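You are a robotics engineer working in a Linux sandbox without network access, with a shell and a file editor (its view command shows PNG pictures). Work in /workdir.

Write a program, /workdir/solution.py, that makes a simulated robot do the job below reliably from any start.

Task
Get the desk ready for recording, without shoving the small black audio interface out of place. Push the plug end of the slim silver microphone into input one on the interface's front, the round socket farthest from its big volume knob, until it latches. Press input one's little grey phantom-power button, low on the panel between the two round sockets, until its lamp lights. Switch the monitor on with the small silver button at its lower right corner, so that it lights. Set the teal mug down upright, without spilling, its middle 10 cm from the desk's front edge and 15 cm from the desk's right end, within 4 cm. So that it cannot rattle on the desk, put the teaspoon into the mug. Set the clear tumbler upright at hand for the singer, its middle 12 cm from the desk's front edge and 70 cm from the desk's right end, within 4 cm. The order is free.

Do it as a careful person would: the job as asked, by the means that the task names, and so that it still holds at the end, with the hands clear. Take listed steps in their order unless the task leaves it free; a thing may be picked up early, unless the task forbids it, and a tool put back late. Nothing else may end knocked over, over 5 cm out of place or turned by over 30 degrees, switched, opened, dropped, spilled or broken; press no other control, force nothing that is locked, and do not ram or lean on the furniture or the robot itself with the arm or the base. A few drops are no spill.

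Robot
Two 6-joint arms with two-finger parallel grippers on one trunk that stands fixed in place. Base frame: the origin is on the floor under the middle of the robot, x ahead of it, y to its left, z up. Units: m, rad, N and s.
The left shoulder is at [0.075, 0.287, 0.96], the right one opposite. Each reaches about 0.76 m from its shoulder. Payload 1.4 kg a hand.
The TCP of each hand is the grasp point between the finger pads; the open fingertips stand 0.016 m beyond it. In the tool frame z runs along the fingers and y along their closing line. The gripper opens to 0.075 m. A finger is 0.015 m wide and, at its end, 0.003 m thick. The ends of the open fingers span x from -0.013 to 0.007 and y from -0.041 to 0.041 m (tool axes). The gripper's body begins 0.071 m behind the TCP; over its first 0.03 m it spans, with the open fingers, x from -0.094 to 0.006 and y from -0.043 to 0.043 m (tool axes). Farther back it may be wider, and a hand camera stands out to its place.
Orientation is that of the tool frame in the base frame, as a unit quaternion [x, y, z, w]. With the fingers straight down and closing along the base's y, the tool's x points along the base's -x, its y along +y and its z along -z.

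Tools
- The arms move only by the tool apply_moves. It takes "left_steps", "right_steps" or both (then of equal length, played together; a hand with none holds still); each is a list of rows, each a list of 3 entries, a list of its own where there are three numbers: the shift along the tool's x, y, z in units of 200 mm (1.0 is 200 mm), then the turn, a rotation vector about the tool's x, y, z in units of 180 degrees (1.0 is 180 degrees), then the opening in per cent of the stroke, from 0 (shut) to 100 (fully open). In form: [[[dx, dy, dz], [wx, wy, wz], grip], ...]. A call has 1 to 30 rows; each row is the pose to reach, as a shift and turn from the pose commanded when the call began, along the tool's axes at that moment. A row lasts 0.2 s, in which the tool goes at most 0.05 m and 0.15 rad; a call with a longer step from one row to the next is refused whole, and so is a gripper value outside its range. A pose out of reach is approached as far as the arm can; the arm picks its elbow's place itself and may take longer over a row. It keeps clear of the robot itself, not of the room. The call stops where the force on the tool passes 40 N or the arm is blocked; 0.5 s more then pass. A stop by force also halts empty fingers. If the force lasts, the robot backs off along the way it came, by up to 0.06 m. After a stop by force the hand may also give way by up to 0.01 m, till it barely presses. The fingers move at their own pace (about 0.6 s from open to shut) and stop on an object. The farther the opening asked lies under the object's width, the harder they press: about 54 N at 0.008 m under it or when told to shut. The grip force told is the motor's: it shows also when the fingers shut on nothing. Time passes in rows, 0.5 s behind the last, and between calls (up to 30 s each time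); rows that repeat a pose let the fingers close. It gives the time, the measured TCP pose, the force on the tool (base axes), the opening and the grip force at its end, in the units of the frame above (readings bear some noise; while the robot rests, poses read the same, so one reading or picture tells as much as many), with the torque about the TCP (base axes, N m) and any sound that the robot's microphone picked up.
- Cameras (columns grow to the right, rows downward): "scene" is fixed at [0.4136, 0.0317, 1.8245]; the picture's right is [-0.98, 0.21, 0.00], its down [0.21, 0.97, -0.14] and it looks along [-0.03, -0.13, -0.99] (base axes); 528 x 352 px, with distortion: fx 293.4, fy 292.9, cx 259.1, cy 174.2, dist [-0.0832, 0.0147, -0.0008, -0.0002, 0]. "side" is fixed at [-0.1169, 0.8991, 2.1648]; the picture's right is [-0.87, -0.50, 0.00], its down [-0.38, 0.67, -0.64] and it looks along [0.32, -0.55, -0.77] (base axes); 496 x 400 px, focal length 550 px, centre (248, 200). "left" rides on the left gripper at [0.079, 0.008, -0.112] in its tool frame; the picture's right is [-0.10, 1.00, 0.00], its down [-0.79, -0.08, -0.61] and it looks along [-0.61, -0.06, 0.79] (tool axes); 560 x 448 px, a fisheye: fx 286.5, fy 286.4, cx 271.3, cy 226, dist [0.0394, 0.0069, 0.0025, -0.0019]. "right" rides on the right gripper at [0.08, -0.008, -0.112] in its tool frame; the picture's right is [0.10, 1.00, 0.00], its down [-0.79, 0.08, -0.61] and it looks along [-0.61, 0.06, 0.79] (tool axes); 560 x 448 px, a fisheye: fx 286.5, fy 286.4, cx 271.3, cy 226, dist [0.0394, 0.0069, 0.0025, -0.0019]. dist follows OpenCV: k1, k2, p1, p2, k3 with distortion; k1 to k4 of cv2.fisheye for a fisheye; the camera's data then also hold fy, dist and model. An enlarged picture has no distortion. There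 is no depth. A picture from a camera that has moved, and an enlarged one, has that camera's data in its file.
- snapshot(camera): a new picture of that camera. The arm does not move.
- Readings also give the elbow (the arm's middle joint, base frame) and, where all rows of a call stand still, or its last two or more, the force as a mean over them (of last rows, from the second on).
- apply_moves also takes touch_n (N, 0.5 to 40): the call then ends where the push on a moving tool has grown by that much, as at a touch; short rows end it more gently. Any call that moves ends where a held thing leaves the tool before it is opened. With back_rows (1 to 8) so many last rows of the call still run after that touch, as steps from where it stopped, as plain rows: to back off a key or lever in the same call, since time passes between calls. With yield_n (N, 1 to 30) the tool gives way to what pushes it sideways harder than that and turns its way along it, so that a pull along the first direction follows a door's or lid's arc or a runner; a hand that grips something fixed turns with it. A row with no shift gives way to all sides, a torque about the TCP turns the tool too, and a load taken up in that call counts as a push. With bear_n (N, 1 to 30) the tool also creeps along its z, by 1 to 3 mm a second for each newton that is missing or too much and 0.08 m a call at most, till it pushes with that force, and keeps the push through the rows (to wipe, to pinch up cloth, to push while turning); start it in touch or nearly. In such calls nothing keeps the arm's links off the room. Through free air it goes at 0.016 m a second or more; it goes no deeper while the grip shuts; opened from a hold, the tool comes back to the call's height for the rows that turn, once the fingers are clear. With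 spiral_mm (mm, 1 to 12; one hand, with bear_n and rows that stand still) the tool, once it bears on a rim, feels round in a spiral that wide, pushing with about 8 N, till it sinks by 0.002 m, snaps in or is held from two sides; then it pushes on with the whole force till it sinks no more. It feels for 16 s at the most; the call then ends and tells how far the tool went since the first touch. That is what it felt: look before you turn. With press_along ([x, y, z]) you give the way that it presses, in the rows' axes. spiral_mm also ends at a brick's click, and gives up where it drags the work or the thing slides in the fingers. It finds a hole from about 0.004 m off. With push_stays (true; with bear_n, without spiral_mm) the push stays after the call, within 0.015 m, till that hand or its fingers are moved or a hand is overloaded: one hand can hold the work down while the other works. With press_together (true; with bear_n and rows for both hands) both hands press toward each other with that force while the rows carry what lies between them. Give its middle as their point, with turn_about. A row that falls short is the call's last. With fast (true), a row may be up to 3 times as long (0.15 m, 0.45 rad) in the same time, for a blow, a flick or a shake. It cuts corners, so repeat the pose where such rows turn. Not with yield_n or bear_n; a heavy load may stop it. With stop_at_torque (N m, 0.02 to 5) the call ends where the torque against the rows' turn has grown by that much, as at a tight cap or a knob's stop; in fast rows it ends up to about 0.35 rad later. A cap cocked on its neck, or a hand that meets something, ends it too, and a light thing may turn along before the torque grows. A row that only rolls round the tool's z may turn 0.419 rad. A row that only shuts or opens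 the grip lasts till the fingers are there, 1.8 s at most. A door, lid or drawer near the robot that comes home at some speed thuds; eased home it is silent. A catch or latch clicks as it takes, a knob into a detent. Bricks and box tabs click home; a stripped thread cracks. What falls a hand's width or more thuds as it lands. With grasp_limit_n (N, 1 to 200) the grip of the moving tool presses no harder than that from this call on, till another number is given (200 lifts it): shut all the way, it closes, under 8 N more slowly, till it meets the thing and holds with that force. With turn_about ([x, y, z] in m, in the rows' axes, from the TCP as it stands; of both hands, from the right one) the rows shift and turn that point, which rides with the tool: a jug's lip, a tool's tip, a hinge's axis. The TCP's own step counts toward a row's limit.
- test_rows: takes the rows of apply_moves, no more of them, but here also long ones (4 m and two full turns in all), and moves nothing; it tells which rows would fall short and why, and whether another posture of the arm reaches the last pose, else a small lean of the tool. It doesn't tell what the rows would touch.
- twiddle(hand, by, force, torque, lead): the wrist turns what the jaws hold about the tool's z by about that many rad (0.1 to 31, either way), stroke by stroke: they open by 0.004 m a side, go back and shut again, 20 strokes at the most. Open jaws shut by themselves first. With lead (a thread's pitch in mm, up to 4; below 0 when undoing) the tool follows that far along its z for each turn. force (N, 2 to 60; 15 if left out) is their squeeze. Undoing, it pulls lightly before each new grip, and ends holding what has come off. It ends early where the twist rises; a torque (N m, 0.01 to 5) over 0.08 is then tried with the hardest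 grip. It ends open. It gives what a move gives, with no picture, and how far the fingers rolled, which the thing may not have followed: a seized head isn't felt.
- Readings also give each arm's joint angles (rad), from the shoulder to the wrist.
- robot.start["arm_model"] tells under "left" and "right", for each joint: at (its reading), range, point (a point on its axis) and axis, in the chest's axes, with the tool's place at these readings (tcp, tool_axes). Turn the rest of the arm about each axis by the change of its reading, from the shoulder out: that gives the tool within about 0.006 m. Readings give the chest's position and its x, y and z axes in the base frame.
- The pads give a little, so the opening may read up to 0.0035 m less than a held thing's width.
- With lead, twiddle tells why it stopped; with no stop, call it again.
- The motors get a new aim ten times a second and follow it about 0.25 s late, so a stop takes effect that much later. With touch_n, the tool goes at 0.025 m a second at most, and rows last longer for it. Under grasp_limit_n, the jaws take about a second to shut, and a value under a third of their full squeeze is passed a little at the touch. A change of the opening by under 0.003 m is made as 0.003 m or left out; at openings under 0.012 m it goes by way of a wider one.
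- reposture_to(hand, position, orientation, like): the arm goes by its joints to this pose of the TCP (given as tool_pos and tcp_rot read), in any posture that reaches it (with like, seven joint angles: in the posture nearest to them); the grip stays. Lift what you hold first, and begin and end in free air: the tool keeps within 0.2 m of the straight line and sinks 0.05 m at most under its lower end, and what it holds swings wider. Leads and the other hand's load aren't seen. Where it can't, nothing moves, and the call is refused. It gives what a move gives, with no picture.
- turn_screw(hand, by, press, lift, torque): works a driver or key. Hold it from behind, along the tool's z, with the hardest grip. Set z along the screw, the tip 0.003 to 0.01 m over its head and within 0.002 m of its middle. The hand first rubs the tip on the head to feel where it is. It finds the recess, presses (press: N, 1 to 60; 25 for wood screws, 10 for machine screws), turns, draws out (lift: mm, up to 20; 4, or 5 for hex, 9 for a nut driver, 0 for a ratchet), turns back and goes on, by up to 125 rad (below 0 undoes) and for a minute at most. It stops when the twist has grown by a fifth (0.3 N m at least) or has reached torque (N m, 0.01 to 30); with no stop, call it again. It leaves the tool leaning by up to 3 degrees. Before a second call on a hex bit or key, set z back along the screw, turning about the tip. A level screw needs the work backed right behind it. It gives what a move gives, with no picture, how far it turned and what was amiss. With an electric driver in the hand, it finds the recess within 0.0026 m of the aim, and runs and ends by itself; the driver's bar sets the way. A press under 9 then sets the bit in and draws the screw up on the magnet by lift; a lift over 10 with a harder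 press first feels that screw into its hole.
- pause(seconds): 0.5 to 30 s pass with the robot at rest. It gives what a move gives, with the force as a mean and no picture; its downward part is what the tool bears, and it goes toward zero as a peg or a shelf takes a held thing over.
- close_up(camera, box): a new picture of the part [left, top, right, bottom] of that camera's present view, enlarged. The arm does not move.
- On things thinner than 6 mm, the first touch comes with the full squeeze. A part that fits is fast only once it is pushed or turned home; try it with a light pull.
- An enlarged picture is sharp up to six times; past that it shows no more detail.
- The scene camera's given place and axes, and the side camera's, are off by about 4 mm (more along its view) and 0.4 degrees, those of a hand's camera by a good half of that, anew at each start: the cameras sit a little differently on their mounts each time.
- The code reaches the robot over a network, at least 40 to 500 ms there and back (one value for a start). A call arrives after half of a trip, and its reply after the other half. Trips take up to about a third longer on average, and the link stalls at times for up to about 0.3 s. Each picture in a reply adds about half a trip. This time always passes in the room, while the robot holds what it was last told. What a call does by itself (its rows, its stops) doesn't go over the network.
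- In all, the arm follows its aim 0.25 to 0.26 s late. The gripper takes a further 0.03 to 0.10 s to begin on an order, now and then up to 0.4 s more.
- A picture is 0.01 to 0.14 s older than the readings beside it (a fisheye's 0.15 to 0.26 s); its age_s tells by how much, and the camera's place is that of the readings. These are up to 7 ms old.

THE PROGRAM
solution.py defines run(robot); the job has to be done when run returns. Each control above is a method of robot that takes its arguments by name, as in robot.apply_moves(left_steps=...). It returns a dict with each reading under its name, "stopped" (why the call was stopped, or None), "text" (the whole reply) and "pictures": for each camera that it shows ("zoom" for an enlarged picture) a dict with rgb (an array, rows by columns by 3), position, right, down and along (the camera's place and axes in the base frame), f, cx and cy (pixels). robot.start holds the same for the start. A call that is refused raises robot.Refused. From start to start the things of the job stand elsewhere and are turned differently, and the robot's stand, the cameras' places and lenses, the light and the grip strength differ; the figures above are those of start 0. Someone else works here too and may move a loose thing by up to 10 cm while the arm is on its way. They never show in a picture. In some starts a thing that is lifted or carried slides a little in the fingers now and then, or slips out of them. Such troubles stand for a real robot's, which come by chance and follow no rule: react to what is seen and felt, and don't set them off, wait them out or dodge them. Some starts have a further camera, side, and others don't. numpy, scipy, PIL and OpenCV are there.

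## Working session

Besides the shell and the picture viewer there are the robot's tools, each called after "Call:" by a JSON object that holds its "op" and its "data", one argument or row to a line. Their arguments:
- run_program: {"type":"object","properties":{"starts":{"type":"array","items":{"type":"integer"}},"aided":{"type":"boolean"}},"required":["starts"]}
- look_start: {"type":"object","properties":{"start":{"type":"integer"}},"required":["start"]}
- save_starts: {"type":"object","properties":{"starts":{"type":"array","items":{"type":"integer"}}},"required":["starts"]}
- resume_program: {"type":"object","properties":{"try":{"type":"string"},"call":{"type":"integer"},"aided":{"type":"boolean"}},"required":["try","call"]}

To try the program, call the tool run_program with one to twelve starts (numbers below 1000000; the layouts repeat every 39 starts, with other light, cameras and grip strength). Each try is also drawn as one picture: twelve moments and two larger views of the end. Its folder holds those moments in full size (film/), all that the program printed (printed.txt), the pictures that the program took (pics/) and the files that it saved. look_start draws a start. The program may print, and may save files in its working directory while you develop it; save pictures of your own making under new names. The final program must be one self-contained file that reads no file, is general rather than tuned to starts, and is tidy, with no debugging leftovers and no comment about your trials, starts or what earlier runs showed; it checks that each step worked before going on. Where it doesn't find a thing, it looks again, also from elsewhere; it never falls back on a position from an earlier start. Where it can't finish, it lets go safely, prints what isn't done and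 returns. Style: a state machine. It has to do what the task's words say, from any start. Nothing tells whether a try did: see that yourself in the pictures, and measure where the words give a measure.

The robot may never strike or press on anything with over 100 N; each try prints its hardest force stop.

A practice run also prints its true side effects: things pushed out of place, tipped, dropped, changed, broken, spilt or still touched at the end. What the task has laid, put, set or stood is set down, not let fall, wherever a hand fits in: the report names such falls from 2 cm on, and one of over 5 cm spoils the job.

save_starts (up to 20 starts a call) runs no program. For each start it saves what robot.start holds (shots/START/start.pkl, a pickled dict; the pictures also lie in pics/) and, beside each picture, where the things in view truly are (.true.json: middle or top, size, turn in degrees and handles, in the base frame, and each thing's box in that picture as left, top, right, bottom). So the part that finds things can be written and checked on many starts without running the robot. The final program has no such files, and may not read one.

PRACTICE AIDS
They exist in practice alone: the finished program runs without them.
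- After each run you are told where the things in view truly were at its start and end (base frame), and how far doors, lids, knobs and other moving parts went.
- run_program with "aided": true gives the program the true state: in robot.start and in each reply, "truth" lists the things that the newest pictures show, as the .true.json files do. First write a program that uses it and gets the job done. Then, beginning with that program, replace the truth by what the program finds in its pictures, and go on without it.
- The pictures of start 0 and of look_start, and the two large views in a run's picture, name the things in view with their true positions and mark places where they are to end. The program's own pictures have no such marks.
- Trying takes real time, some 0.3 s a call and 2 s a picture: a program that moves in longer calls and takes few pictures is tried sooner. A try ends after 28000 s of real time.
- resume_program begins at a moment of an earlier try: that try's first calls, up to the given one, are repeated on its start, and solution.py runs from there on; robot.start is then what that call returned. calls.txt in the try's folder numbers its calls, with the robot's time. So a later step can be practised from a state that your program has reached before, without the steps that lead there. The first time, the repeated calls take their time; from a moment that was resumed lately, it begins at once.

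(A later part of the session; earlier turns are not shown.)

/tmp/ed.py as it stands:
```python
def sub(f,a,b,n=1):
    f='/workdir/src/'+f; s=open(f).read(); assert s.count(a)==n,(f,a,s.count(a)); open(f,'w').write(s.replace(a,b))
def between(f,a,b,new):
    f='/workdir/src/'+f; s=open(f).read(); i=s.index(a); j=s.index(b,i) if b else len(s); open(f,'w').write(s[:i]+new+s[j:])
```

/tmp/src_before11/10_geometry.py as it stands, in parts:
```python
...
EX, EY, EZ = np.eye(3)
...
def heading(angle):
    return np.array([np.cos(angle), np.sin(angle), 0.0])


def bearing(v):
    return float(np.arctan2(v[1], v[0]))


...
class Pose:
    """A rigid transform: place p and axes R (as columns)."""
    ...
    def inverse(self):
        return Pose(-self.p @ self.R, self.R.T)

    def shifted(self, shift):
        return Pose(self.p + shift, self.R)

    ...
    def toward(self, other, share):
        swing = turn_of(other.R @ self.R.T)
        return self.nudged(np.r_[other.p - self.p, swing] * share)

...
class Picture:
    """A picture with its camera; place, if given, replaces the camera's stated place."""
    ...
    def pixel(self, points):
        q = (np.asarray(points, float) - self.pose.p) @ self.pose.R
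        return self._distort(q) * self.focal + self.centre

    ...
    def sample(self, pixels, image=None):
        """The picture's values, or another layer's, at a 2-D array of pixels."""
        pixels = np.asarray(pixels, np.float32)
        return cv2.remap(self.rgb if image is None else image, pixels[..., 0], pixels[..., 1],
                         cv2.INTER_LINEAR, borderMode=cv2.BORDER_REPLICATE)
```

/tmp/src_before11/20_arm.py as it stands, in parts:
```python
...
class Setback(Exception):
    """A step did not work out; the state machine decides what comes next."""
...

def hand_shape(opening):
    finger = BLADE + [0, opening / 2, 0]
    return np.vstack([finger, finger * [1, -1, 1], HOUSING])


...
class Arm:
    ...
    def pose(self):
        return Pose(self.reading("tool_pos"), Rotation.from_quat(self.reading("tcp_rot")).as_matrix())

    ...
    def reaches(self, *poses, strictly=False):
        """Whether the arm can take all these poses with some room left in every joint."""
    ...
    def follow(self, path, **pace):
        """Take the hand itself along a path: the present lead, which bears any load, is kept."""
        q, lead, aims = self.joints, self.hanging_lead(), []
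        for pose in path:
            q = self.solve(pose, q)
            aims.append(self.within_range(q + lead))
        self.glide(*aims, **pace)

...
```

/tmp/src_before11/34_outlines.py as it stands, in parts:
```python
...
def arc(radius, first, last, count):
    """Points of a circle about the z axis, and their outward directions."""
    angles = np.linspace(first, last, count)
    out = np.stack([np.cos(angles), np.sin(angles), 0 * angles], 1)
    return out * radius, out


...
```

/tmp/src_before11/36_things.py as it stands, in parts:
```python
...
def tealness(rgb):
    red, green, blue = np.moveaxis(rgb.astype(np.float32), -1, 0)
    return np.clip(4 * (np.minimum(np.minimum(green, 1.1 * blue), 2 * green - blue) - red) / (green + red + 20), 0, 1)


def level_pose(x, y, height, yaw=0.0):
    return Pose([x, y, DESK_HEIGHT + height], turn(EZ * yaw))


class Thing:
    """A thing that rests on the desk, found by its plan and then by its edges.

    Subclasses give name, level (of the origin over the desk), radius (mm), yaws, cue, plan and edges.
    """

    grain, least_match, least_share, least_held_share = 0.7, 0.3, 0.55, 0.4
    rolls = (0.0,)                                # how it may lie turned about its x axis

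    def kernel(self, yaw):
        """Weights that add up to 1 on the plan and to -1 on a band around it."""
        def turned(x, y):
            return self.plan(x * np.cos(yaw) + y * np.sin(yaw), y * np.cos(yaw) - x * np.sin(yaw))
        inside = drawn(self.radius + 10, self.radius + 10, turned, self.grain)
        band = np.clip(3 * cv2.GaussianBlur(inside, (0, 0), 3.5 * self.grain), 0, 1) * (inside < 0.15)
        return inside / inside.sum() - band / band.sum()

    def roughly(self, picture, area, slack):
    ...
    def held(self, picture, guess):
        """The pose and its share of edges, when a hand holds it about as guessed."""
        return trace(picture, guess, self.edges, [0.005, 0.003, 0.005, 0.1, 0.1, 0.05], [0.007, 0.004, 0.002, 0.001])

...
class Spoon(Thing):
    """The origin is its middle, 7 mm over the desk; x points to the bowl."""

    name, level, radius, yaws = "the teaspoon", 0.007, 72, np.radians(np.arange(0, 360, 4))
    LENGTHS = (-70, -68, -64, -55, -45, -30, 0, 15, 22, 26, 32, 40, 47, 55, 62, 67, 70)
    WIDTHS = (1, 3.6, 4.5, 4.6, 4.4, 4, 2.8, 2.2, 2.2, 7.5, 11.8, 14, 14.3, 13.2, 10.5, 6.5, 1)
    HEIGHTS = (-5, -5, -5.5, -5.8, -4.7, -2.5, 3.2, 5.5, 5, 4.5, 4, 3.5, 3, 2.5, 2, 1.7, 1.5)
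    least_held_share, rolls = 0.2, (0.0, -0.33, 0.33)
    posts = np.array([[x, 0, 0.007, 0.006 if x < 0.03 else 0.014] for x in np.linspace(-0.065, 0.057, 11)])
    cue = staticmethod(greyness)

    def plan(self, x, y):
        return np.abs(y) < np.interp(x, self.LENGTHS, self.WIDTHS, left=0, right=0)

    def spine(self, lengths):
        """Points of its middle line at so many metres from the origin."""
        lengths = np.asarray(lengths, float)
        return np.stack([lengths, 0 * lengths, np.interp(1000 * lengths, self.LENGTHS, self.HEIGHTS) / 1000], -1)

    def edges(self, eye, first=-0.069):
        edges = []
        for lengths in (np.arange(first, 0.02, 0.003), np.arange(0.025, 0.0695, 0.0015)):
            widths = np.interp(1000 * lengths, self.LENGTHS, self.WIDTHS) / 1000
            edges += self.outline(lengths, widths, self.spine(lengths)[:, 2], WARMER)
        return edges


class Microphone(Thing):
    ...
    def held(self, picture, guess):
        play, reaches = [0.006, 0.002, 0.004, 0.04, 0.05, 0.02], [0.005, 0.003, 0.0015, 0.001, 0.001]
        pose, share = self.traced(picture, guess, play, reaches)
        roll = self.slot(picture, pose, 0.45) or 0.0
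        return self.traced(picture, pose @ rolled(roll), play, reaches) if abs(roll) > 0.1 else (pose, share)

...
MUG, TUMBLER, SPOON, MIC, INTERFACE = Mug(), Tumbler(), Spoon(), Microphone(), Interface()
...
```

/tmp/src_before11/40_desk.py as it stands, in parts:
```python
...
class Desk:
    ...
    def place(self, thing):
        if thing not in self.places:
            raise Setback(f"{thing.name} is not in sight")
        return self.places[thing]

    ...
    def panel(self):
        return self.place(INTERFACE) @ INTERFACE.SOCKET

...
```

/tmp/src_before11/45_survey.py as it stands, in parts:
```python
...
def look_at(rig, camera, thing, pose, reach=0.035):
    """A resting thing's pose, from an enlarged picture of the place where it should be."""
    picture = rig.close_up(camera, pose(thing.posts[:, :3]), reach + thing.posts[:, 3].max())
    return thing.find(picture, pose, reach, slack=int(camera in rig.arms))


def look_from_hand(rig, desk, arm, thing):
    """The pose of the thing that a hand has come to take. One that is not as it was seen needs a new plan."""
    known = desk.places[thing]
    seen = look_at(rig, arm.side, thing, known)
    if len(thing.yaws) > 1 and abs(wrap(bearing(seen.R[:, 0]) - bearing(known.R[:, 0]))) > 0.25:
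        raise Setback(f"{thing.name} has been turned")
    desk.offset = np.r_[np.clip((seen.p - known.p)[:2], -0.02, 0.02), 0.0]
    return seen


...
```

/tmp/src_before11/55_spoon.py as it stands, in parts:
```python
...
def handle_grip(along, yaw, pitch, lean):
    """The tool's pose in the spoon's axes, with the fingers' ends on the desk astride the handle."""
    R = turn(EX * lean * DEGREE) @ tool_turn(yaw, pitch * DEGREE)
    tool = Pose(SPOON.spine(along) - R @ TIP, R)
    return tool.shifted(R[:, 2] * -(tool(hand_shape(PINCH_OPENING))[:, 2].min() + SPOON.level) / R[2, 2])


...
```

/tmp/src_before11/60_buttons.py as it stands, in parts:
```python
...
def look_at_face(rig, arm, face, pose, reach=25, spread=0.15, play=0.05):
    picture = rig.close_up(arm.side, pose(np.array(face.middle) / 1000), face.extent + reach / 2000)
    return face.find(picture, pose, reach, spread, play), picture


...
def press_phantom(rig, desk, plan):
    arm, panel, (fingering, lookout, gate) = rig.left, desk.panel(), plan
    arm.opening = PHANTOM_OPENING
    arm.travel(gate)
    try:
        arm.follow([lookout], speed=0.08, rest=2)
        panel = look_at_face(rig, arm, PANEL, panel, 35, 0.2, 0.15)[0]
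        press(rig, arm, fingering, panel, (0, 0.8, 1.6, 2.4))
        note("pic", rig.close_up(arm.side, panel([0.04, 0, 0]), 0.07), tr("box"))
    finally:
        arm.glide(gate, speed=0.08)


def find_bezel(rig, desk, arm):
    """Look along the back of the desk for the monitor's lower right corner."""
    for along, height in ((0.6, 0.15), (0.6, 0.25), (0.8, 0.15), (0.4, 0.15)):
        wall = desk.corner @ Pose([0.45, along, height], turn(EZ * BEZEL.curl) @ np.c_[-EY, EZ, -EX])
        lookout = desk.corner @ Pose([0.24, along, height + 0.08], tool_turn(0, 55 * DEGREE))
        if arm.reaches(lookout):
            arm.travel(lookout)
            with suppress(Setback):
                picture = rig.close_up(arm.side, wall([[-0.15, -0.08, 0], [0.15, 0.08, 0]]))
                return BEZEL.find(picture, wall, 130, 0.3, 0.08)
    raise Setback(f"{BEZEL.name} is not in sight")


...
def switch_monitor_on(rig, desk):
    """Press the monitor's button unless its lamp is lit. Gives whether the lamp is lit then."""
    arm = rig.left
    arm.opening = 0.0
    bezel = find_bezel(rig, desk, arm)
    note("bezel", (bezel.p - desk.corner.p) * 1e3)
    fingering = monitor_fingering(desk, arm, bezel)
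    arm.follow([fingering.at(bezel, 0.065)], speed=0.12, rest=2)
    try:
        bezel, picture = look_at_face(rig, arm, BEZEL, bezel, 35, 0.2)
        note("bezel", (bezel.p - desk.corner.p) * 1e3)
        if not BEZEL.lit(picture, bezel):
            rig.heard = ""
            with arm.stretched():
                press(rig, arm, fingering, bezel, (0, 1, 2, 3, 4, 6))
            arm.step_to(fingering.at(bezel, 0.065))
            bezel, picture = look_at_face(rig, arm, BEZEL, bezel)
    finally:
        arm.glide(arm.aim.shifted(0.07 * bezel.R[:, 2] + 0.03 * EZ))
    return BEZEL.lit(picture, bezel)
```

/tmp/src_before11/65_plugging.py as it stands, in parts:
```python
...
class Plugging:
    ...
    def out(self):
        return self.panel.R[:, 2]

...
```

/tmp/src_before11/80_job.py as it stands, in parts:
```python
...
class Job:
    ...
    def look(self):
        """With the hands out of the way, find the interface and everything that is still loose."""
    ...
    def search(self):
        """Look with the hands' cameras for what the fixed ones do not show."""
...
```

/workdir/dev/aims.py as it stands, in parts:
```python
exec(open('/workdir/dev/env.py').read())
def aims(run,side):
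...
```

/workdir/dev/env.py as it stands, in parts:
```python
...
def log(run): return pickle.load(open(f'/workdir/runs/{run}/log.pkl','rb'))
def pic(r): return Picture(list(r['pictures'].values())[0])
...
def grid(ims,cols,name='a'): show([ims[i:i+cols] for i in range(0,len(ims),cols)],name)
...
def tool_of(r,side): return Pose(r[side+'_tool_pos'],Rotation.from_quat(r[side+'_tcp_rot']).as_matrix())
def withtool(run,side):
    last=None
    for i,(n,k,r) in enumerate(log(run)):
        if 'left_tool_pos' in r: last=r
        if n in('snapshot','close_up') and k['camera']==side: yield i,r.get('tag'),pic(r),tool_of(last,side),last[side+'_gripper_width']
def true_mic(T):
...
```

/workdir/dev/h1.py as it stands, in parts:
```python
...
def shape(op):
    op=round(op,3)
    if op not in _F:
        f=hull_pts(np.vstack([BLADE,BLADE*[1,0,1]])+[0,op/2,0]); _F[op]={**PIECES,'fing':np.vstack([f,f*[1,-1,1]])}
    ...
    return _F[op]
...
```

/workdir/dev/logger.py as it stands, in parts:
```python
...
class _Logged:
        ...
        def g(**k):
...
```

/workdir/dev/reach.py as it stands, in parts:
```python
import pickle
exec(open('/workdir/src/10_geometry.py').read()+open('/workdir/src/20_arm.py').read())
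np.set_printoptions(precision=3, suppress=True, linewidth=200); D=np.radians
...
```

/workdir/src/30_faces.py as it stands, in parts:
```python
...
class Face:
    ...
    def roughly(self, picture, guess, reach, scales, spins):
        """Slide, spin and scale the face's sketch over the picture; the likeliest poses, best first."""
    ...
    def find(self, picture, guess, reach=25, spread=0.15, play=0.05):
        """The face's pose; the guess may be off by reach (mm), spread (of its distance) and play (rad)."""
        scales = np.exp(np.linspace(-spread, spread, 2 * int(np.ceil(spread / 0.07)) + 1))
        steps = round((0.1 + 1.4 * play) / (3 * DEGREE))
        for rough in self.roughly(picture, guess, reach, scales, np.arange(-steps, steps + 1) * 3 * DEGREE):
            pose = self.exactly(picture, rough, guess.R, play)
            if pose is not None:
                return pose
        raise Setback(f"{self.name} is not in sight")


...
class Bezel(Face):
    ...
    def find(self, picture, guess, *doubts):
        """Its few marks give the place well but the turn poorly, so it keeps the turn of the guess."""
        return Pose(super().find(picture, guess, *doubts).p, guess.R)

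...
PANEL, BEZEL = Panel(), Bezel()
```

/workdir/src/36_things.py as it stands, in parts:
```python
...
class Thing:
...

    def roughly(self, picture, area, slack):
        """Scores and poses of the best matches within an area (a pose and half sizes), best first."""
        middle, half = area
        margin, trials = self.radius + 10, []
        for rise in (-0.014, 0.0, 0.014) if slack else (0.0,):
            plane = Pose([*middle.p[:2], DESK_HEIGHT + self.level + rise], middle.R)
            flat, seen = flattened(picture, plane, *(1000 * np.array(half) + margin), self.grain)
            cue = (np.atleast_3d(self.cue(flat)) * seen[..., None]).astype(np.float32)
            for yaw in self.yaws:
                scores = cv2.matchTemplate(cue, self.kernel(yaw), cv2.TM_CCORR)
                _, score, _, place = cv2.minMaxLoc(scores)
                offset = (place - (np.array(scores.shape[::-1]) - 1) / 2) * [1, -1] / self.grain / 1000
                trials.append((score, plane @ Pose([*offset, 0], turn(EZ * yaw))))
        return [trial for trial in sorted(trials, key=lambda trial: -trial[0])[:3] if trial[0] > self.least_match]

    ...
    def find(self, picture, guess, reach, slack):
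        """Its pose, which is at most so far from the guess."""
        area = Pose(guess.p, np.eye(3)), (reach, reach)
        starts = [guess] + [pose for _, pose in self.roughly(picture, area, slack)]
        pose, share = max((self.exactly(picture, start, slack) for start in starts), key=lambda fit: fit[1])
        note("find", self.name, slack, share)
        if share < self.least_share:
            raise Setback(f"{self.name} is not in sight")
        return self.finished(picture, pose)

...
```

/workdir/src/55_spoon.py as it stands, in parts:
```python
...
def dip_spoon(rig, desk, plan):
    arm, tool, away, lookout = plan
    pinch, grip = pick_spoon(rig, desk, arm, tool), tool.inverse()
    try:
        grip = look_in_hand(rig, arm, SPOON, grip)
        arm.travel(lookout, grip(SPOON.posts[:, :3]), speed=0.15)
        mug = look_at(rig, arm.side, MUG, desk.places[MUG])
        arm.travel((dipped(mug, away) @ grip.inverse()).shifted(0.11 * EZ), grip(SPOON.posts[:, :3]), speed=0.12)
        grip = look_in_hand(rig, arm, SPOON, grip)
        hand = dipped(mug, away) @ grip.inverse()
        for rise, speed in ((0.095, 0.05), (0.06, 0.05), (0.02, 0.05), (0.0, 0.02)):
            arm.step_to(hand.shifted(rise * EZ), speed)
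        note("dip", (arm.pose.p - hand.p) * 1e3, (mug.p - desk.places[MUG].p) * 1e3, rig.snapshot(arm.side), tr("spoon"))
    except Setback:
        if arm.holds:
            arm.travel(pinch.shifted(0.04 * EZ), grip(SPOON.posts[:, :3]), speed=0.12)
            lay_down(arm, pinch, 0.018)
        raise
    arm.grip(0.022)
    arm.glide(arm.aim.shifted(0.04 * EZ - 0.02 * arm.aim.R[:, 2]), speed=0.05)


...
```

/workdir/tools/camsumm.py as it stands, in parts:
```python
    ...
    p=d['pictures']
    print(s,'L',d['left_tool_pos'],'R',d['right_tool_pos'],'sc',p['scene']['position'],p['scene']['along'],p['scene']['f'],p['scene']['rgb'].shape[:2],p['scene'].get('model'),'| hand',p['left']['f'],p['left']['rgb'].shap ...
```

```bash
cd /workdir && python3 - <<'E'
exec(open('/tmp/ed.py').read())
sub('20_arm.py','''def hand_shape(opening):''','''class OutOfSight(Setback):
    """A picture does not show what was sought in it."""

    def __init__(self, name):
        super().__init__(f"{name} is not in sight")


def hand_shape(opening):''')
sub('30_faces.py','raise Setback(f"{self.name} is not in sight")','raise OutOfSight(self.name)')
s=open('src/36_things.py').read()
s=s.replace('raise Setback(f"{self.name} is not in sight")','raise OutOfSight(self.name)')
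open('src/36_things.py','w').write(s)
sub('36_things.py','''    def roughly(self, picture, area, slack):
        """Scores and poses of the best matches within an area (a pose and half sizes), best first."""''','''    def roughly(self, picture, area, slack, strictness=1.0):
        """Scores and poses of the best matches within an area (a pose and half sizes), best first."""''')
sub('36_things.py','''        return [trial for trial in sorted(trials, key=lambda trial: -trial[0])[:3] if trial[0] > self.least_match]''','''        best = sorted(trials, key=lambda trial: -trial[0])[:3]
        return [(score, pose) for score, pose in best if score > strictness * self.least_match]''')
sub('36_things.py','starts = [guess] + [pose for _, pose in self.roughly(picture, area, slack)]','starts = [guess] + [pose for _, pose in self.roughly(picture, area, slack, 0.5)]')
sub('40_desk.py','raise Setback(f"{thing.name} is not in sight")','raise OutOfSight(thing.name)')
sub('60_buttons.py','raise Setback(f"{BEZEL.name} is not in sight")','raise OutOfSight(BEZEL.name)')
sub('45_survey.py','''def look_from_hand(rig, desk, arm, thing):''','''def look_twice(arm, look, elsewhere=None):
    """What look() finds from where the hand is, or else from elsewhere: by default a little higher and aside."""
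    with suppress(OutOfSight):
        return look()
    if elsewhere is None:
        here = arm.pose
        nearby = (here.shifted(rise * EZ + aside * here.R[:, 1]) for rise in (0.025, 0.01) for aside in (0.02, -0.02, 0))
        elsewhere = next((pose for pose in nearby if arm.reaches(pose, strictly=True)), here)
    arm.follow([elsewhere], speed=0.08, rest=2)
    return look()


def look_from_hand(rig, desk, arm, thing):''')
sub('45_survey.py','''    seen = look_at(rig, arm.side, thing, known)
''','''    seen = look_twice(arm, lambda: look_at(rig, arm.side, thing, known))
''')
sub('55_spoon.py','''        mug = look_at(rig, arm.side, MUG, desk.places[MUG])
''','''        mug = look_twice(arm, lambda: look_at(rig, arm.side, MUG, desk.places[MUG]))
''')
sub('60_buttons.py','''        panel = look_at_face(rig, arm, PANEL, panel, 35, 0.2, 0.15)[0]
''','''        panel, _ = look_twice(arm, lambda: look_at_face(rig, arm, PANEL, desk.panel(), 35, 0.2, 0.15), lookout.toward(gate, 0.5))
''')
sub('60_buttons.py','''    arm, panel, (fingering, lookout, gate) = rig.left, desk.panel(), plan
''','''    arm, (fingering, lookout, gate) = rig.left, plan
''')
sub('60_buttons.py','''        bezel, picture = look_at_face(rig, arm, BEZEL, bezel, 35, 0.2)
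''','''        bezel, picture = look_twice(arm, lambda: look_at_face(rig, arm, BEZEL, bezel, 35, 0.2))
''')
E
python3 - <<'E'
exec(open('/workdir/dev/env.py').read())
cases=pickle.load(open('/tmp/tum.pkl','rb'))
for run,i,sh,p,P,by in cases:
    if sh<0.6:
        P=Picture(list(P.values())[0]); g=level_pose(*p[:2],0.092)
        try: print(run,i,(TUMBLER.find(P,g,0.035,1).p-g.p)*1e3)
        except Setback as e: print(run,i,e)
E
for r in 050_start73 050_start128 050_start76 050_start78; do echo == $r; grep -a -B7 -A1 "SETBACK.*\(spoon\|left the\)" runs/$r/notes.txt | cut -c1-150; done
```

```text
046_start68 184 the tumbler is not in sight
050_start175 228 the tumbler is not in sight
050_start74 207 the tumbler is not in sight
050_start76 227 [ 2.195  -7.0919 -8.0039]
050_start76 236 [ 1.9011 -6.86   -8.0604]
050_start76 245 [ 1.9052 -6.9495 -8.089 ]
050_start76 254 [ 2.1632 -7.3502 -8.0088]
050_start76 263 [ 2.2941 -6.747  -7.9876]
050_start76 272 [ 2.0212 -6.8288 -8.0767]
050_start76 281 [ 2.0645 -6.9032 -8.0388]
050_start76 290 [ 1.9049 -6.9029 -8.1143]
== 050_start73
#21 t22 survey scene teaspoon [ 0.382 -0.221  0.735]y-30
#22 t22 find the microphone 0 1
#22 t22 survey scene microphone [0.382 0.157 0.738]y0
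#22 t22 == choose
#22 t22 == put_spoon_in_mug
#25 t40 find the teaspoon 1 0.875
#27 t43 find the teaspoon 1 0.117
#27 t43 SETBACK the teaspoon is not in sight
#27 t43 == recover
== 050_start128
#53 t76 find the microphone 0 1
#53 t76 survey scene microphone [0.433 0.201 0.738]y0
#53 t76 == choose
#53 t76 == put_spoon_in_mug
#57 t88 find the teaspoon 1 0.7
#59 t92 find the teaspoon 1 0.725
#64 t99 touch [-0.9 1.2 7.9] [ -2.1 13.8 -12.3]
#67 t104 SETBACK the teaspoon is not in the hand
#67 t104 == recover
--
#76 t115 survey scene teaspoon [ 0.461 -0.173  0.735]y-90
#77 t115 find the microphone 0 1
#77 t115 survey scene microphone [0.434 0.209 0.738]y0
#77 t115 == choose
#77 t115 == put_spoon_in_mug
#81 t128 find the teaspoon 1 0.758
#83 t132 find the teaspoon 1 0.158
#83 t132 SETBACK the teaspoon is not in sight
#83 t132 == recover
== 050_start76
#58 t90 in mug None None
#61 t95 find the mug 1 1
#61 t95 lean 0.32751864 [297. 24. 72.]
#61 t95 in mug None None
#64 t100 find the mug 1 0.885
#64 t100 lean 0.27724022 [ 90. -24. 67.]
#64 t100 in mug None None
#64 t100 SETBACK the teaspoon is not seen in the mug
#64 t100 == recover
== 050_start78
#22 t20 == choose
#22 t20 == put_spoon_in_mug
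#25 t39 find the teaspoon 1 0.917
#27 t42 find the teaspoon 1 0.925
#31 t49 touch [-2.2 -0.7 5.1] [-1.6 -7.7 -5.3]
#35 t54 held teaspoon 0.342 [-1.06  0.343 -0.73 ] [1. 0. 0.] 0.0057
#36 t58   !  stopped in row 17 (right hand): the held thing left the tool; the commanded pose is now the measured one ['glide', 'follow', 'turn_spoon'
#36 t58 SETBACK the right arm stopped early: stopped in row 17 (right hand): the held thing left the tool; the commanded pose is now the measured one
#36 t58 == recover
```

```bash
cd /workdir && sed -n '/== put_spoon/,/== set_mug/p' runs/050_start76/notes.txt | grep -a -v "microphone\|tumbler\|interface" | cut -c1-150 | head -50; python3 - <<'E'
exec(open('/workdir/dev/env.py').read())
L=log('050_start76'); ims=[]
for i,(n,k,r) in enumerate(L[:66]):
    if n in('close_up','snapshot') and k['camera']=='right' and i>34:
        im=pic(r).rgb; im=cv2.resize(im,(360,int(360*im.shape[0]/im.shape[1])),interpolation=cv2.INTER_AREA); cv2.putText(im,f"{i} {r['by'][2]}",(2,14),0,0.5,(255,255,0)); ims.append(im)
grid(ims[:8],4)
E
```

```text
#22 t20 == put_spoon_in_mug
#26 t43 find the teaspoon 1 0.858
#28 t46 find the teaspoon 1 0.817
#35 t56 touch [-0.4 5.7 -1.6] [-3.7 -0.3 1.2]
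#39 t60 held teaspoon 0.731 [ 0.5 -1. -1.6] [-4. 5. -2.] 0.0072
#43 t69 find the mug 1 0.892
#47 t74 held teaspoon 0.586 [ 3.2  0.1 -13.7] [-6. -0. 0.] 0.0072
#52 t82 dip [-2.2 -2. -2.2] [-2.2 4.8 0.1]  None
#54 t86 == check_spoon
#58 t90 find the mug 1 1
#58 t90 lean 0.35882488 [111.  0. 57.]
#58 t90 in mug None None
#61 t95 find the mug 1 1
#61 t95 lean 0.32751864 [297. 24. 72.]
#61 t95 in mug None None
#64 t100 find the mug 1 0.885
#64 t100 lean 0.27724022 [ 90. -24. 67.]
#64 t100 in mug None None
#64 t100 SETBACK the teaspoon is not seen in the mug
#64 t100 == recover
#64 t100 == look
#67 t107 realign [-1.268 0.074 0.  ]
#69 t107 find the mug 0 0.7
#69 t107 survey scene mug [ 0.465 -0.309  0.823]y29
#74 t107 find the teaspoon 0 0.683
#74 t107 survey scene teaspoon [ 0.445 -0.265  0.735]y-152
#75 t107 == choose
#75 t107 == put_spoon_in_mug
#78 t118 find the mug 1 0.962
#80 t121 find the mug 1 0.968
#82 t124 pinch [-0.166 -0.821 -0.092] [6.3 4.8 2.3]
#84 t126 held mug 0.81 [-1.035 -0.066 -0.057] [ 1. -1. 0.] 0.005
#89 t136 held mug 0.82 [ 0.008 0.199 -1.131] [-2. 1. 0.] 0.0048
#91 t142 down [-2.4 -2.  0.8]
#93 t145 == look
#97 t153 realign [2.3 2.5 0. ]
#99 t153 find the mug 0 0.769
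#99 t153 survey scene mug [ 0.345 -0.226  0.823]y29
#101 t153 find the teaspoon 0 0.675
#101 t153 survey scene teaspoon [ 0.451 -0.261  0.735]y-154
#102 t153 == choose
#102 t153 == put_spoon_in_mug
#105 t164 find the teaspoon 1 0.819
#107 t167 find the teaspoon 1 0.861
#115 t178 touch [-5.6 -0.1 -1.4] [-7.2 0.5 -0.5]
#119 t182 held teaspoon 0.578 [ 5.1 -0.2 0. ] [-1. -2. -0.] 0.0077
#123 t188 find the mug 1 1
#127 t193 held teaspoon 0.67 [ 0.5 -0.6 -4.5] [-2. -4. -0.] 0.0074
#132 t202 dip [ 0.9 -1.8 1. ] [-5.6 5.1 0.5]  None
#134 t205 == check_spoon
```

View /workdir/view/a.png

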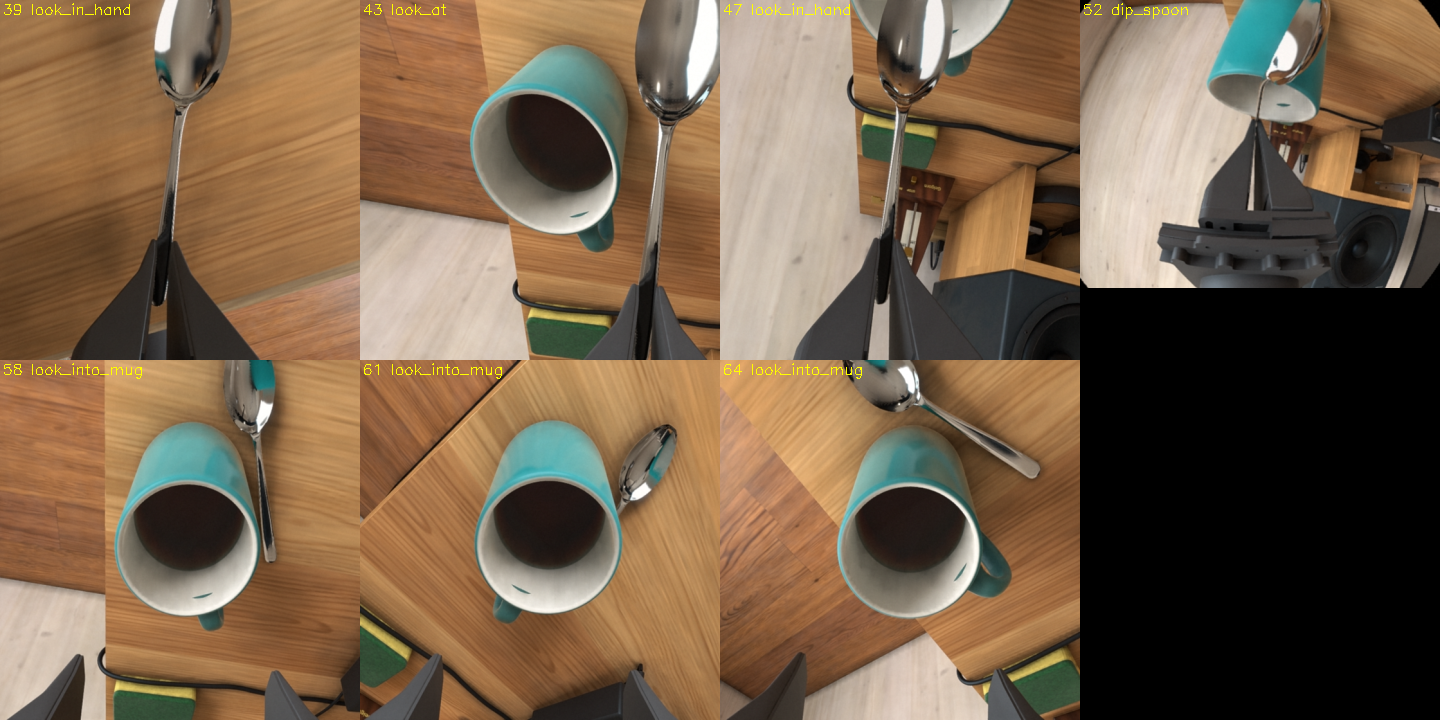

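```bash
cd /workdir && cat > /tmp/t37.py <<'E'
exec(open('/workdir/dev/env.py').read())
import re,os
cases=[]
for d in sorted(glob.glob('runs/04[1-9]_*')+glob.glob('runs/05[01]_*')+glob.glob('runs/03[67]_*')):
    run=os.path.basename(d)
    if not os.path.exists(d+'/notes.txt'): continue
    N=open(d+'/notes.txt').read()
    for blk in N.split('== ')[1:]:
        if blk.startswith('put_spoon') and ' dip ' in blk:
            H=re.findall(r'#(\d+) t\d+ held teaspoon (\S+) \[(.*?)\] \[(.*?)\] (\S+)',blk)
            print(run[1:].replace('_start',':'),' | '.join(f"{float(h[1]):.2f} {np.round(np.array(h[2].split(),float)).astype(int)} {np.array(h[3].split(),float).astype(int)} w{float(h[4])*1e3:.1f}" for h in H).replace('  ',' '))
            cases.append((run,[int(h[0]) for h in H]))
pickle.dump(cases,open('/tmp/spoon.pkl','wb'))
E
python3 /tmp/t37.py
```

```text
36:1 0.59 [ 1 0 -3] [ 1 2 -1] w7.3 | 0.64 [ 0 0 -2] [-5 -3 0] w7.3
36:10 0.59 [-6 0 -4] [0 7 0] w6.5 | 0.35 [ 1 4 -1] [-2 4 -5] w6.5
36:11 0.57 [ 5 0 -4] [-1 6 -2] w7.6 | 0.53 [ 1 -1 -3] [-7 -4 0] w7.6
36:9 0.64 [-2 -1 1] [-5 2 -4] w7.0 | 0.47 [0 0 2] [-4 -1 0] w7.0
37:45 0.66 [ 4 0 -2] [-2 4 -2] w7.3 | 0.59 [ 0 -1 -1] [-2 -3 0] w7.3
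37:46 0.61 [-1 1 -4] [-1 1 -1] w7.3 | 0.50 [ 0 -1 -1] [6 3 1] w7.3
37:47 0.70 [-1 0 2] [ 2 2 -1] w7.3 | 0.47 [ 0 0 -1] [ 3 -4 2] w7.3
37:49 0.57 [ 0 1 -1] [8 4 0] w6.8 | 0.48 [ 1 -1 -1] [-3 1 1] w6.8
37:51 0.57 [1 0 0] [ 1 -2 0] w7.4 | 0.74 [ 0 0 -1] [-4 1 -1] w7.1
37:52 0.57 [ 0 0 -2] [ 0 -1 1] w7.0 | 0.51 [1 0 0] [ 7 1 -1] w7.0
41:53 0.65 [0 0 1] [ 2 0 -1] w7.2 | 0.39 [1 0 0] [ 1 -2 1] w7.2
41:54 0.58 [ 2 0 -2] [2 2 0] w7.4 | 0.53 [ 1 0 -2] [-2 0 0] w7.4
41:55 0.64 [-1 -1 -2] [-12  4 -3] w7.1 | 0.47 [ 1 -1 0] [-7 -2 -1] w7.1
41:56 0.60 [ 2 0 -4] [3 2 0] w7.3 | 0.57 [ 0 -1 1] [-2 -1 0] w7.3
41:57 0.56 [-1 0 -1] [ 0 -1 -1] w7.2 | 0.49 [-1 0 1] [ 1 -3 1] w7.2
41:58 0.64 [-1 0 -2] [-3 2 -1] w7.2 | 0.57 [ 1 -1 2] [ 4 -2 0] w7.2
41:59 0.69 [ 0 -1 -8] [-4 3 -1] w7.0 | 0.50 [ 2 0 -5] [3 3 1] w7.0
41:60 0.56 [-2 -1 0] [-2 1 -2] w7.3 | 0.53 [0 2 2] [4 0 0] w7.3
41:61 0.56 [ 0 0 -3] [-3 4 -1] w7.0 | 0.55 [ 1 -1 -1] [ 0 -3 0] w7.0
41:62 0.64 [ 1 -1 -2] [1 2 0] w7.4 | 0.51 [ 0 0 -2] [ 0 -6 -1] w7.4
41:63 0.75 [ 1 0 -3] [1 6 0] w7.2 | 0.60 [0 0 1] [ 0 -4 0] w7.2
41:64 0.62 [1 2 0] [8 6 1] w7.1 | 0.44 [1 0 2] [ 1 -5 1] w7.1
46:100 0.56 [-1 1 -2] [1 2 0] w7.2 | 0.61 [ 1 -1 -1] [ 2 -2 0] w7.2
46:136 0.56 [ 0 1 -3] [-1 1 0] w7.3 | 0.38 [0 0 2] [ 0 -2 0] w7.3
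46:65 0.60 [0 0 0] [ 0 3 -1] w7.4 | 0.52 [ 0 -1 2] [-8 0 1] w7.4
46:66 0.60 [ 0 0 -4] [2 0 3] w7.0 | 0.54 [0 0 2] [-1 2 0] w7.0
46:67 0.55 [-1 1 -2] [-1 1 0] w7.2 | 0.55 [0 0 3] [ 3 -2 -1] w7.2
46:68 0.67 [-1 0 -3] [1 3 0] w7.1 | 0.55 [0 0 0] [-2 -5 0] w7.1
46:69 0.60 [ 2 0 -5] [1 4 0] w7.2 | 0.48 [ 0  0 -10] [10 1 2] w7.2
46:70 0.59 [-1 0 -6] [2 4 0] w6.8 | 0.46 [2 0 3] [-1 -4 0] w6.8
46:71 0.62 [ 3 0 -4] [ 2 0 -1] w7.0 | 0.55 [ 1 -1 -1] [-4 -2 1] w7.0
46:89 0.58 [ 2 0 -3] [2 5 0] w7.4 | 0.59 [ 1 0 -4] [-2 0 -1] w7.4
46:92 0.57 [ 1 -1 1] [-6 0 -2] w7.0 | 0.42 [ 0 1 -1] [0 1 0] w7.0
46:96 0.54 [4 0 3] [ 0 -3 0] w7.3 | 0.47 [0 1 3] [ 1 4 -2] w7.3
50:128 
50:135 0.54 [-7 0 -2] [-1 0 0] w6.8 | 0.51 [0 0 0] [-1 -2 0] w6.8
50:139 0.64 [-1 0 0] [5 5 0] w7.0 | 0.57 [ 0 -1 -2] [ 0 -5 1] w7.0
50:175 0.61 [-1 -1 -1] [3 3 3] w7.0 | 0.55 [1 1 4] [-7 4 -1] w7.0
50:72 0.57 [ 2 -1 -3] [-8 7 -2] w6.6 | 0.46 [1 2 0] [ 6 2 -2] w6.9
50:73 0.34 [ 0  1 -10] [8 6 1] w7.0 | 0.46 [ 1 -2 -9] [-2 0 0] w7.0
50:74 0.54 [-5 0 -2] [ 0 -3 0] w7.0 | 0.43 [ 1 -1 -2] [6 1 1] w7.0
50:75 0.70 [ 7 0 -1] [-2 0 0] w7.4 | 0.39 [0 0 0] [ 4 -1 0] w7.4
50:76 0.73 [ 0 -1 -2] [-4 5 -2] w7.2 | 0.59 [ 3  0 -14] [-6 0 0] w7.2
50:76 0.58 [5 0 0] [-1 -2 0] w7.7 | 0.67 [ 0 -1 -4] [-2 -4 0] w7.4
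50:77 0.72 [-2 -1 -2] [-4 1 0] w7.1 | 0.52 [ 1 1 -4] [ 4 -4 0] w7.1
50:78 0.57 [ 0 0 -3] [1 1 1] w7.2 | 0.45 [0 1 3] [ 2 -2 -2] w7.2
50:87 0.57 [-2 -1 1] [-7 3 -4] w7.0 | 0.45 [ 0 0 -1] [-4 -3 -1] w7.0
```

```bash
cd /workdir && python3 - <<'E'
exec(open('/tmp/ed.py').read())
sub('36_things.py','''    rolls = (0.0,)                                # how it may lie turned about its x axis
''','''    rolls = (0.0,)                                # how it may lie turned about its x axis
    held_play = (0.005, 0.003, 0.005, 0.1, 0.1, 0.05)
''')
sub('36_things.py','''self.edges, [0.005, 0.003, 0.005, 0.1, 0.1, 0.05], [0.007, 0.004, 0.002, 0.001])''','''self.edges, self.held_play, [0.007, 0.004, 0.002, 0.001])''')
sub('36_things.py','''    least_held_share, rolls = 0.2, (0.0, -0.33, 0.33)
''','''    least_held_share, rolls = 0.2, (0.0, -0.33, 0.33)
    held_play = (0.005, 0.002, 0.001, 0.1, 0.1, 0.05)              # between the fingers' ends it cannot sink
''')
E
cat > /tmp/t38.py <<'E'
exec(open('/workdir/dev/env.py').read())
import re
cases=pickle.load(open('/tmp/spoon.pkl','rb')); out=[]; ims=[]
for run,idx in cases:
    if len(idx)<2: continue
    L=log(run); N=open(f'runs/{run}/notes.txt').read()
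    def tool(i):
        while 'right_tool_pos' not in L[i][2]: i-=1
        return tool_of(L[i][2],'right')
    # the planned grip is not logged: take the best of the planned ones at the first look
    P=pic(L[idx[0]][2]); T=tool(idx[0])
    mount=None
    fits=[(SPOON.held(P,T@handle_grip(al,np.pi,pi,0).inverse()),pi,al) for pi in(-15,-8,0,6) for al in(-0.038,)]
    m=re.search(r'cal right \S+ \[(.*?)\]',N); off=np.array(m[1].split(),float)
    res=[]
    P.pose=Pose(P.pose.p+T.R@off,P.pose.R)
    fits=[(SPOON.held(P,T@handle_grip(-0.038,np.pi,pi,0).inverse()),pi) for pi in(-15,-8,0,6)]
    pitch=np.degrees(np.arcsin((T.R[:,2]@heading(bearing(-T.R[:,0])))))
    (pose,s1),pi=min(fits,key=lambda f:abs(f[1]-pitch))
    g0=T@handle_grip(-0.038,np.pi,pi,0).inverse(); grip=T.inverse()@pose
    P2=pic(L[idx[1]][2]); T2=tool(idx[1]); P2.pose=Pose(P2.pose.p+T2.R@off,P2.pose.R)
    p2,s2=SPOON.held(P2,T2@grip); tip=SPOON.spine(0.07)
    print(run[1:].replace('_start',':'),pi,f'{s1:.2f} {s2:.2f}',np.round((g0.inverse()(pose(tip))-tip)*1e3),np.round(((T2@grip).inverse()(p2(tip))-tip)*1e3),end=' || ' if len(out)%2==0 else '\n'); out.append(0)
E
python3 /tmp/t38.py
```

```text
36:1 -15 0.61 0.63 [ 0.  1. -6.] [-1. -1.  7.] || 36:10 6 0.37 0.37 [ -7.  -2. -12.] [-5. -2. -8.]
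36:11 -15 0.57 0.47 [  6.  -4. -12.] [-2.  1.  2.] || 36:9 -15 0.62 0.49 [-3. -5. -2.] [ 0. -0.  3.]
37:45 -15 0.66 0.59 [ 5. -0. -6.] [-1. -1. -2.] || 37:46 -15 0.65 0.42 [-0.  0. -6.] [-1.  0. -5.]
37:47 -15 0.64 0.46 [ 1. -0. -1.] [-1.  0.  4.] || 37:49 -15 0.58 0.48 [-9.  1. -6.] [ 1.  1. -2.]
37:51 -15 0.56 0.68 [ 1. -0.  2.] [-0. -1. -3.] || 37:52 -8 0.64 0.48 [-6.  2. -3.] [-0. -1. -1.]
41:53 0 0.64 0.36 [-0. -1.  3.] [-0.  1.  2.] || 41:54 -15 0.56 0.48 [ 3.  1. -5.] [-1. -0.  1.]
41:55 -15 0.64 0.42 [-1. -4. -6.] [ 1. -2.  3.] || 41:56 -15 0.64 0.51 [ 3.  3. -7.] [-0. -2. -1.]
41:57 0 0.55 0.47 [-0. -1.  1.] [-2.  1.  4.] || 41:58 6 0.59 0.55 [-0. -1. -6.] [-1.  0.  4.]
41:59 -15 0.57 0.43 [  0.  -2. -13.] [ 1.  3. -4.] || 41:60 -15 0.56 0.54 [-2. -4. -2.] [-0.  1.  2.]
41:61 -15 0.56 0.54 [-2. -1. -8.] [ 0. -1.  2.] || 41:62 -15 0.64 0.49 [ 2.  2. -2.] [-2. -2.  0.]
41:63 -15 0.66 0.56 [  1.  -1. -10.] [-1. -0.  6.] || 41:64 -8 0.62 0.38 [ 1.  5. -8.] [-0. -0.  7.]
46:100 -15 0.59 0.60 [-1.  0. -6.] [-0.  0.  0.] || 46:136 6 0.56 0.38 [ 0. -2. -6.] [-3.  1.  5.]
46:65 -15 0.60 0.45 [ 0.  1. -3.] [-0. -1.  1.] || 46:66 0 0.58 0.54 [ 0.  3. -5.] [-1. -0. -1.]
46:67 -15 0.59 0.55 [ 0. -1. -3.] [-2. -0.  4.] || 46:68 -15 0.67 0.53 [-1.  0. -8.] [-2. -0.  5.]
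46:69 0 0.58 0.41 [  1.  -1. -12.] [-1.  1. -1.] || 46:70 6 0.57 0.43 [-6. -0. -8.] [0. 1. 4.]
46:71 -15 0.67 0.48 [-2. -2. -5.] [-2. -0. -1.] || 46:89 -15 0.61 0.49 [ 3.  1. -9.] [-0. -1.  3.]
46:92 0 0.53 0.42 [-0. -3.  0.] [ 0.  0. -1.] || 46:96 -8 0.57 0.47 [-3.  1.  7.] [-1. -2. -2.]
50:135 0 0.57 0.50 [-7. -1.  1.] [-1. -0. -1.] || 50:139 -15 0.63 0.52 [ 0.  1. -6.] [-1. -1.  1.]
50:175 0 0.60 0.57 [-2.  4. -6.] [ 1. -1.  0.] || 50:72 6 0.62 0.48 [ -5.  -3. -11.] [-0. -2. -3.]
50:73 -15 0.36 0.34 [ -2.   1. -13.] [-1. -3.  4.] || 50:74 -15 0.54 0.36 [-5.  1.  1.] [ 1. -1. -6.]
50:75 0 0.70 0.38 [-1. -0. -1.] [-1.  0.  2.] || 50:76 -15 0.77 0.40 [-2. -5. -8.] [ 1.  4. -1.]
50:76 -8 0.58 0.66 [ 5. -1.  1.] [-2. -0. -1.] || 50:77 -15 0.71 0.45 [-1. -0. -4.] [-0. -1.  0.]
50:78 -15 0.59 0.44 [-2.  1. -4.] [ 0. -1.  4.] || 50:87 -15 0.58 0.45 [-1. -7. -2.] [-2.  1.  3.]
```

```bash
cd /workdir && cat > /tmp/t39.py <<'E'
exec(open('/workdir/dev/env.py').read())
import re
cases=pickle.load(open('/tmp/spoon.pkl','rb')); out=[]; ims=[]
for run,idx in cases:
    if len(idx)<2: continue
    L=log(run); N=open(f'runs/{run}/notes.txt').read()
    def tool(i):
        while 'right_tool_pos' not in L[i][2]: i-=1
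        return tool_of(L[i][2],'right')
    j=next(i for i in range(idx[1],idx[1]+9) if L[i][0]=='snapshot')
    T=tool(j); P=pic(L[j][2]); T0=tool(idx[0])
    pitch=np.degrees(np.arcsin((T0.R[:,2]@heading(bearing(-T0.R[:,0])))))
    pi=min((-15,-8,0,6),key=lambda a:abs(a-pitch))
    sp=T@handle_grip(-0.038,np.pi,pi,0).inverse(); away=bearing(-sp.R[:,0])
    mug=sp(SPOON.spine(0.07))+0.015*heading(away)+MUG.depth*EZ
    wall=mug+np.array([-0.04*heading(away+a)-d*EZ for a in np.linspace(-0.2,0.2,5) for d in np.linspace(0.02,0.05,7)])
    px=P.pixel(wall); t=tealness(P.sample(px)); out.append((run[1:].replace('_start',':'),round(float((t>0.15).mean()),2)))
    im=P.rgb.copy()
    for q in px: cv2.circle(im,tuple(np.round(q).astype(int)),1,(255,0,0),-1)
    im=np.ascontiguousarray(im[:240,130:430]); cv2.putText(im,str(out[-1]),(2,14),0,0.5,(255,255,0)); ims.append((out[-1][1],im))
print(out); ims.sort(key=lambda a:a[0]); grid([i for _,i in ims[:10]],5)
E
python3 /tmp/t39.py
```

```text
[('36:1', 1.0), ('36:10', 1.0), ('36:11', 1.0), ('36:9', 0.89), ('37:45', 1.0), ('37:46', 1.0), ('37:47', 1.0), ('37:49', 1.0), ('37:51', 1.0), ('37:52', 1.0), ('41:53', 1.0), ('41:54', 1.0), ('41:55', 1.0), ('41:56', 1.0), ('41:57', 1.0), ('41:58', 1.0), ('41:59', 1.0), ('41:60', 1.0), ('41:61', 1.0), ('41:62', 1.0), ('41:63', 1.0), ('41:64', 1.0), ('46:100', 1.0), ('46:136', 1.0), ('46:65', 1.0), ('46:66', 1.0), ('46:67', 1.0), ('46:68', 1.0), ('46:69', 1.0), ('46:70', 1.0), ('46:71', 1.0), ('46:89', 1.0), ('46:92', 1.0), ('46:96', 1.0), ('50:135', 1.0), ('50:139', 1.0), ('50:175', 1.0), ('50:72', 1.0), ('50:73', 1.0), ('50:74', 1.0), ('50:75', 1.0), ('50:76', 0.71), ('50:76', 1.0), ('50:77', 1.0), ('50:78', 1.0), ('50:87', 0.8)]
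```

View /workdir/view/a.png

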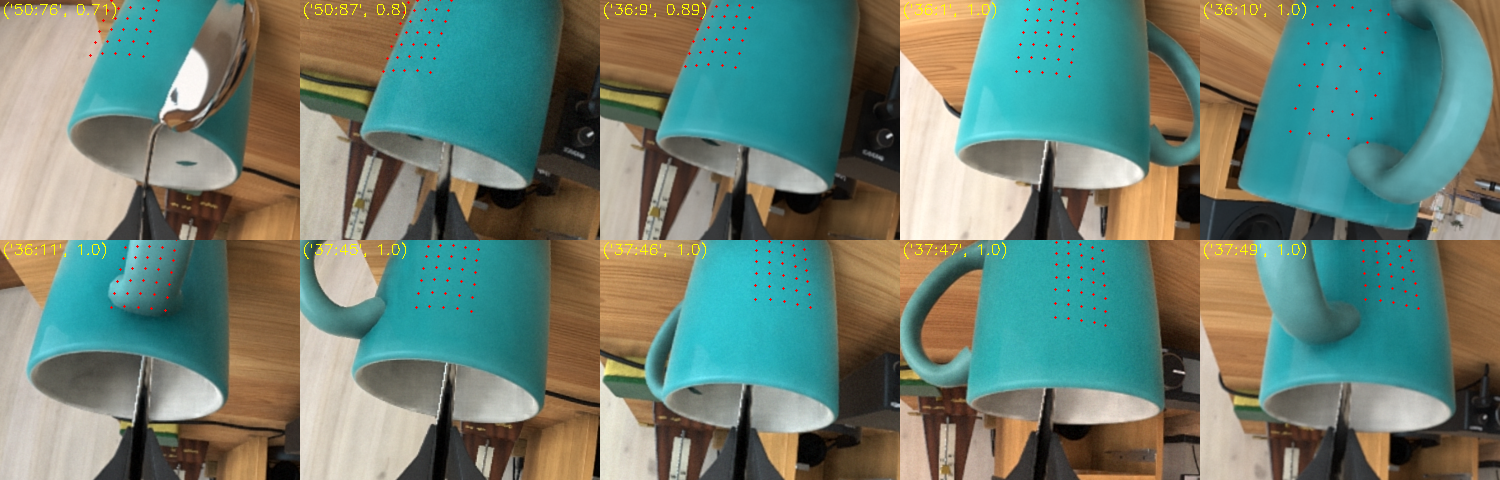

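```bash
cd /workdir && sed -i 's/^    wall=mug.*/    wall=np.vstack([sp(SPOON.spine(np.linspace(0.025,0.06,8))+[0,y,0]) for y in np.linspace(-0.012,0.012,5)])/' /tmp/t39.py && python3 /tmp/t39.py | tr -d "'" | sed 's/([0-9:]*, 1.0), //g'
```

```text
[(50:76, 0.97), (50:87, 1.0)]
```

```bash
cd /workdir && python3 - <<'E'
s=open('/tmp/t39.py').read()
import re
s=re.sub(r'    wall=np.vstack.*\n','''    mp=np.array([m for m in re.findall(r'#(\\\\d+) t\\\\d+ survey \\\\w+ mug \\\\[(.*?)\\\\]',N) if int(m[0])<j][-1][1].split(),float)
    dm=np.array(re.search(r'#%d t\\\\d+ dip \\\\[.*?\\\\] \\\\[(.*?)\\\\]'%j,N)[1].split(),float)/1e3; mug=mp+dm
    P.pose=Pose(P.pose.p+T.R@np.array(re.search(r'cal right \\\\S+ \\\\[(.*?)\\\\]',N)[1].split(),float),P.pose.R)
    near=bearing(P.pose.p-mug); ring=arc(0.04,near-0.55,near+0.55,12)[0]
    wall=(mug+ring-np.linspace(0.015,0.04,6)[:,None,None]*EZ).reshape(-1,3)
''',s)
open('/tmp/t39.py','w').write(s)
E
python3 /tmp/t39.py | tr -d "'" | sed 's/([0-9:]*, 1.0), //g'
```

```text
[(36:9, 0.97), (50:76, 0.67), (50:87, 0.99)]
```

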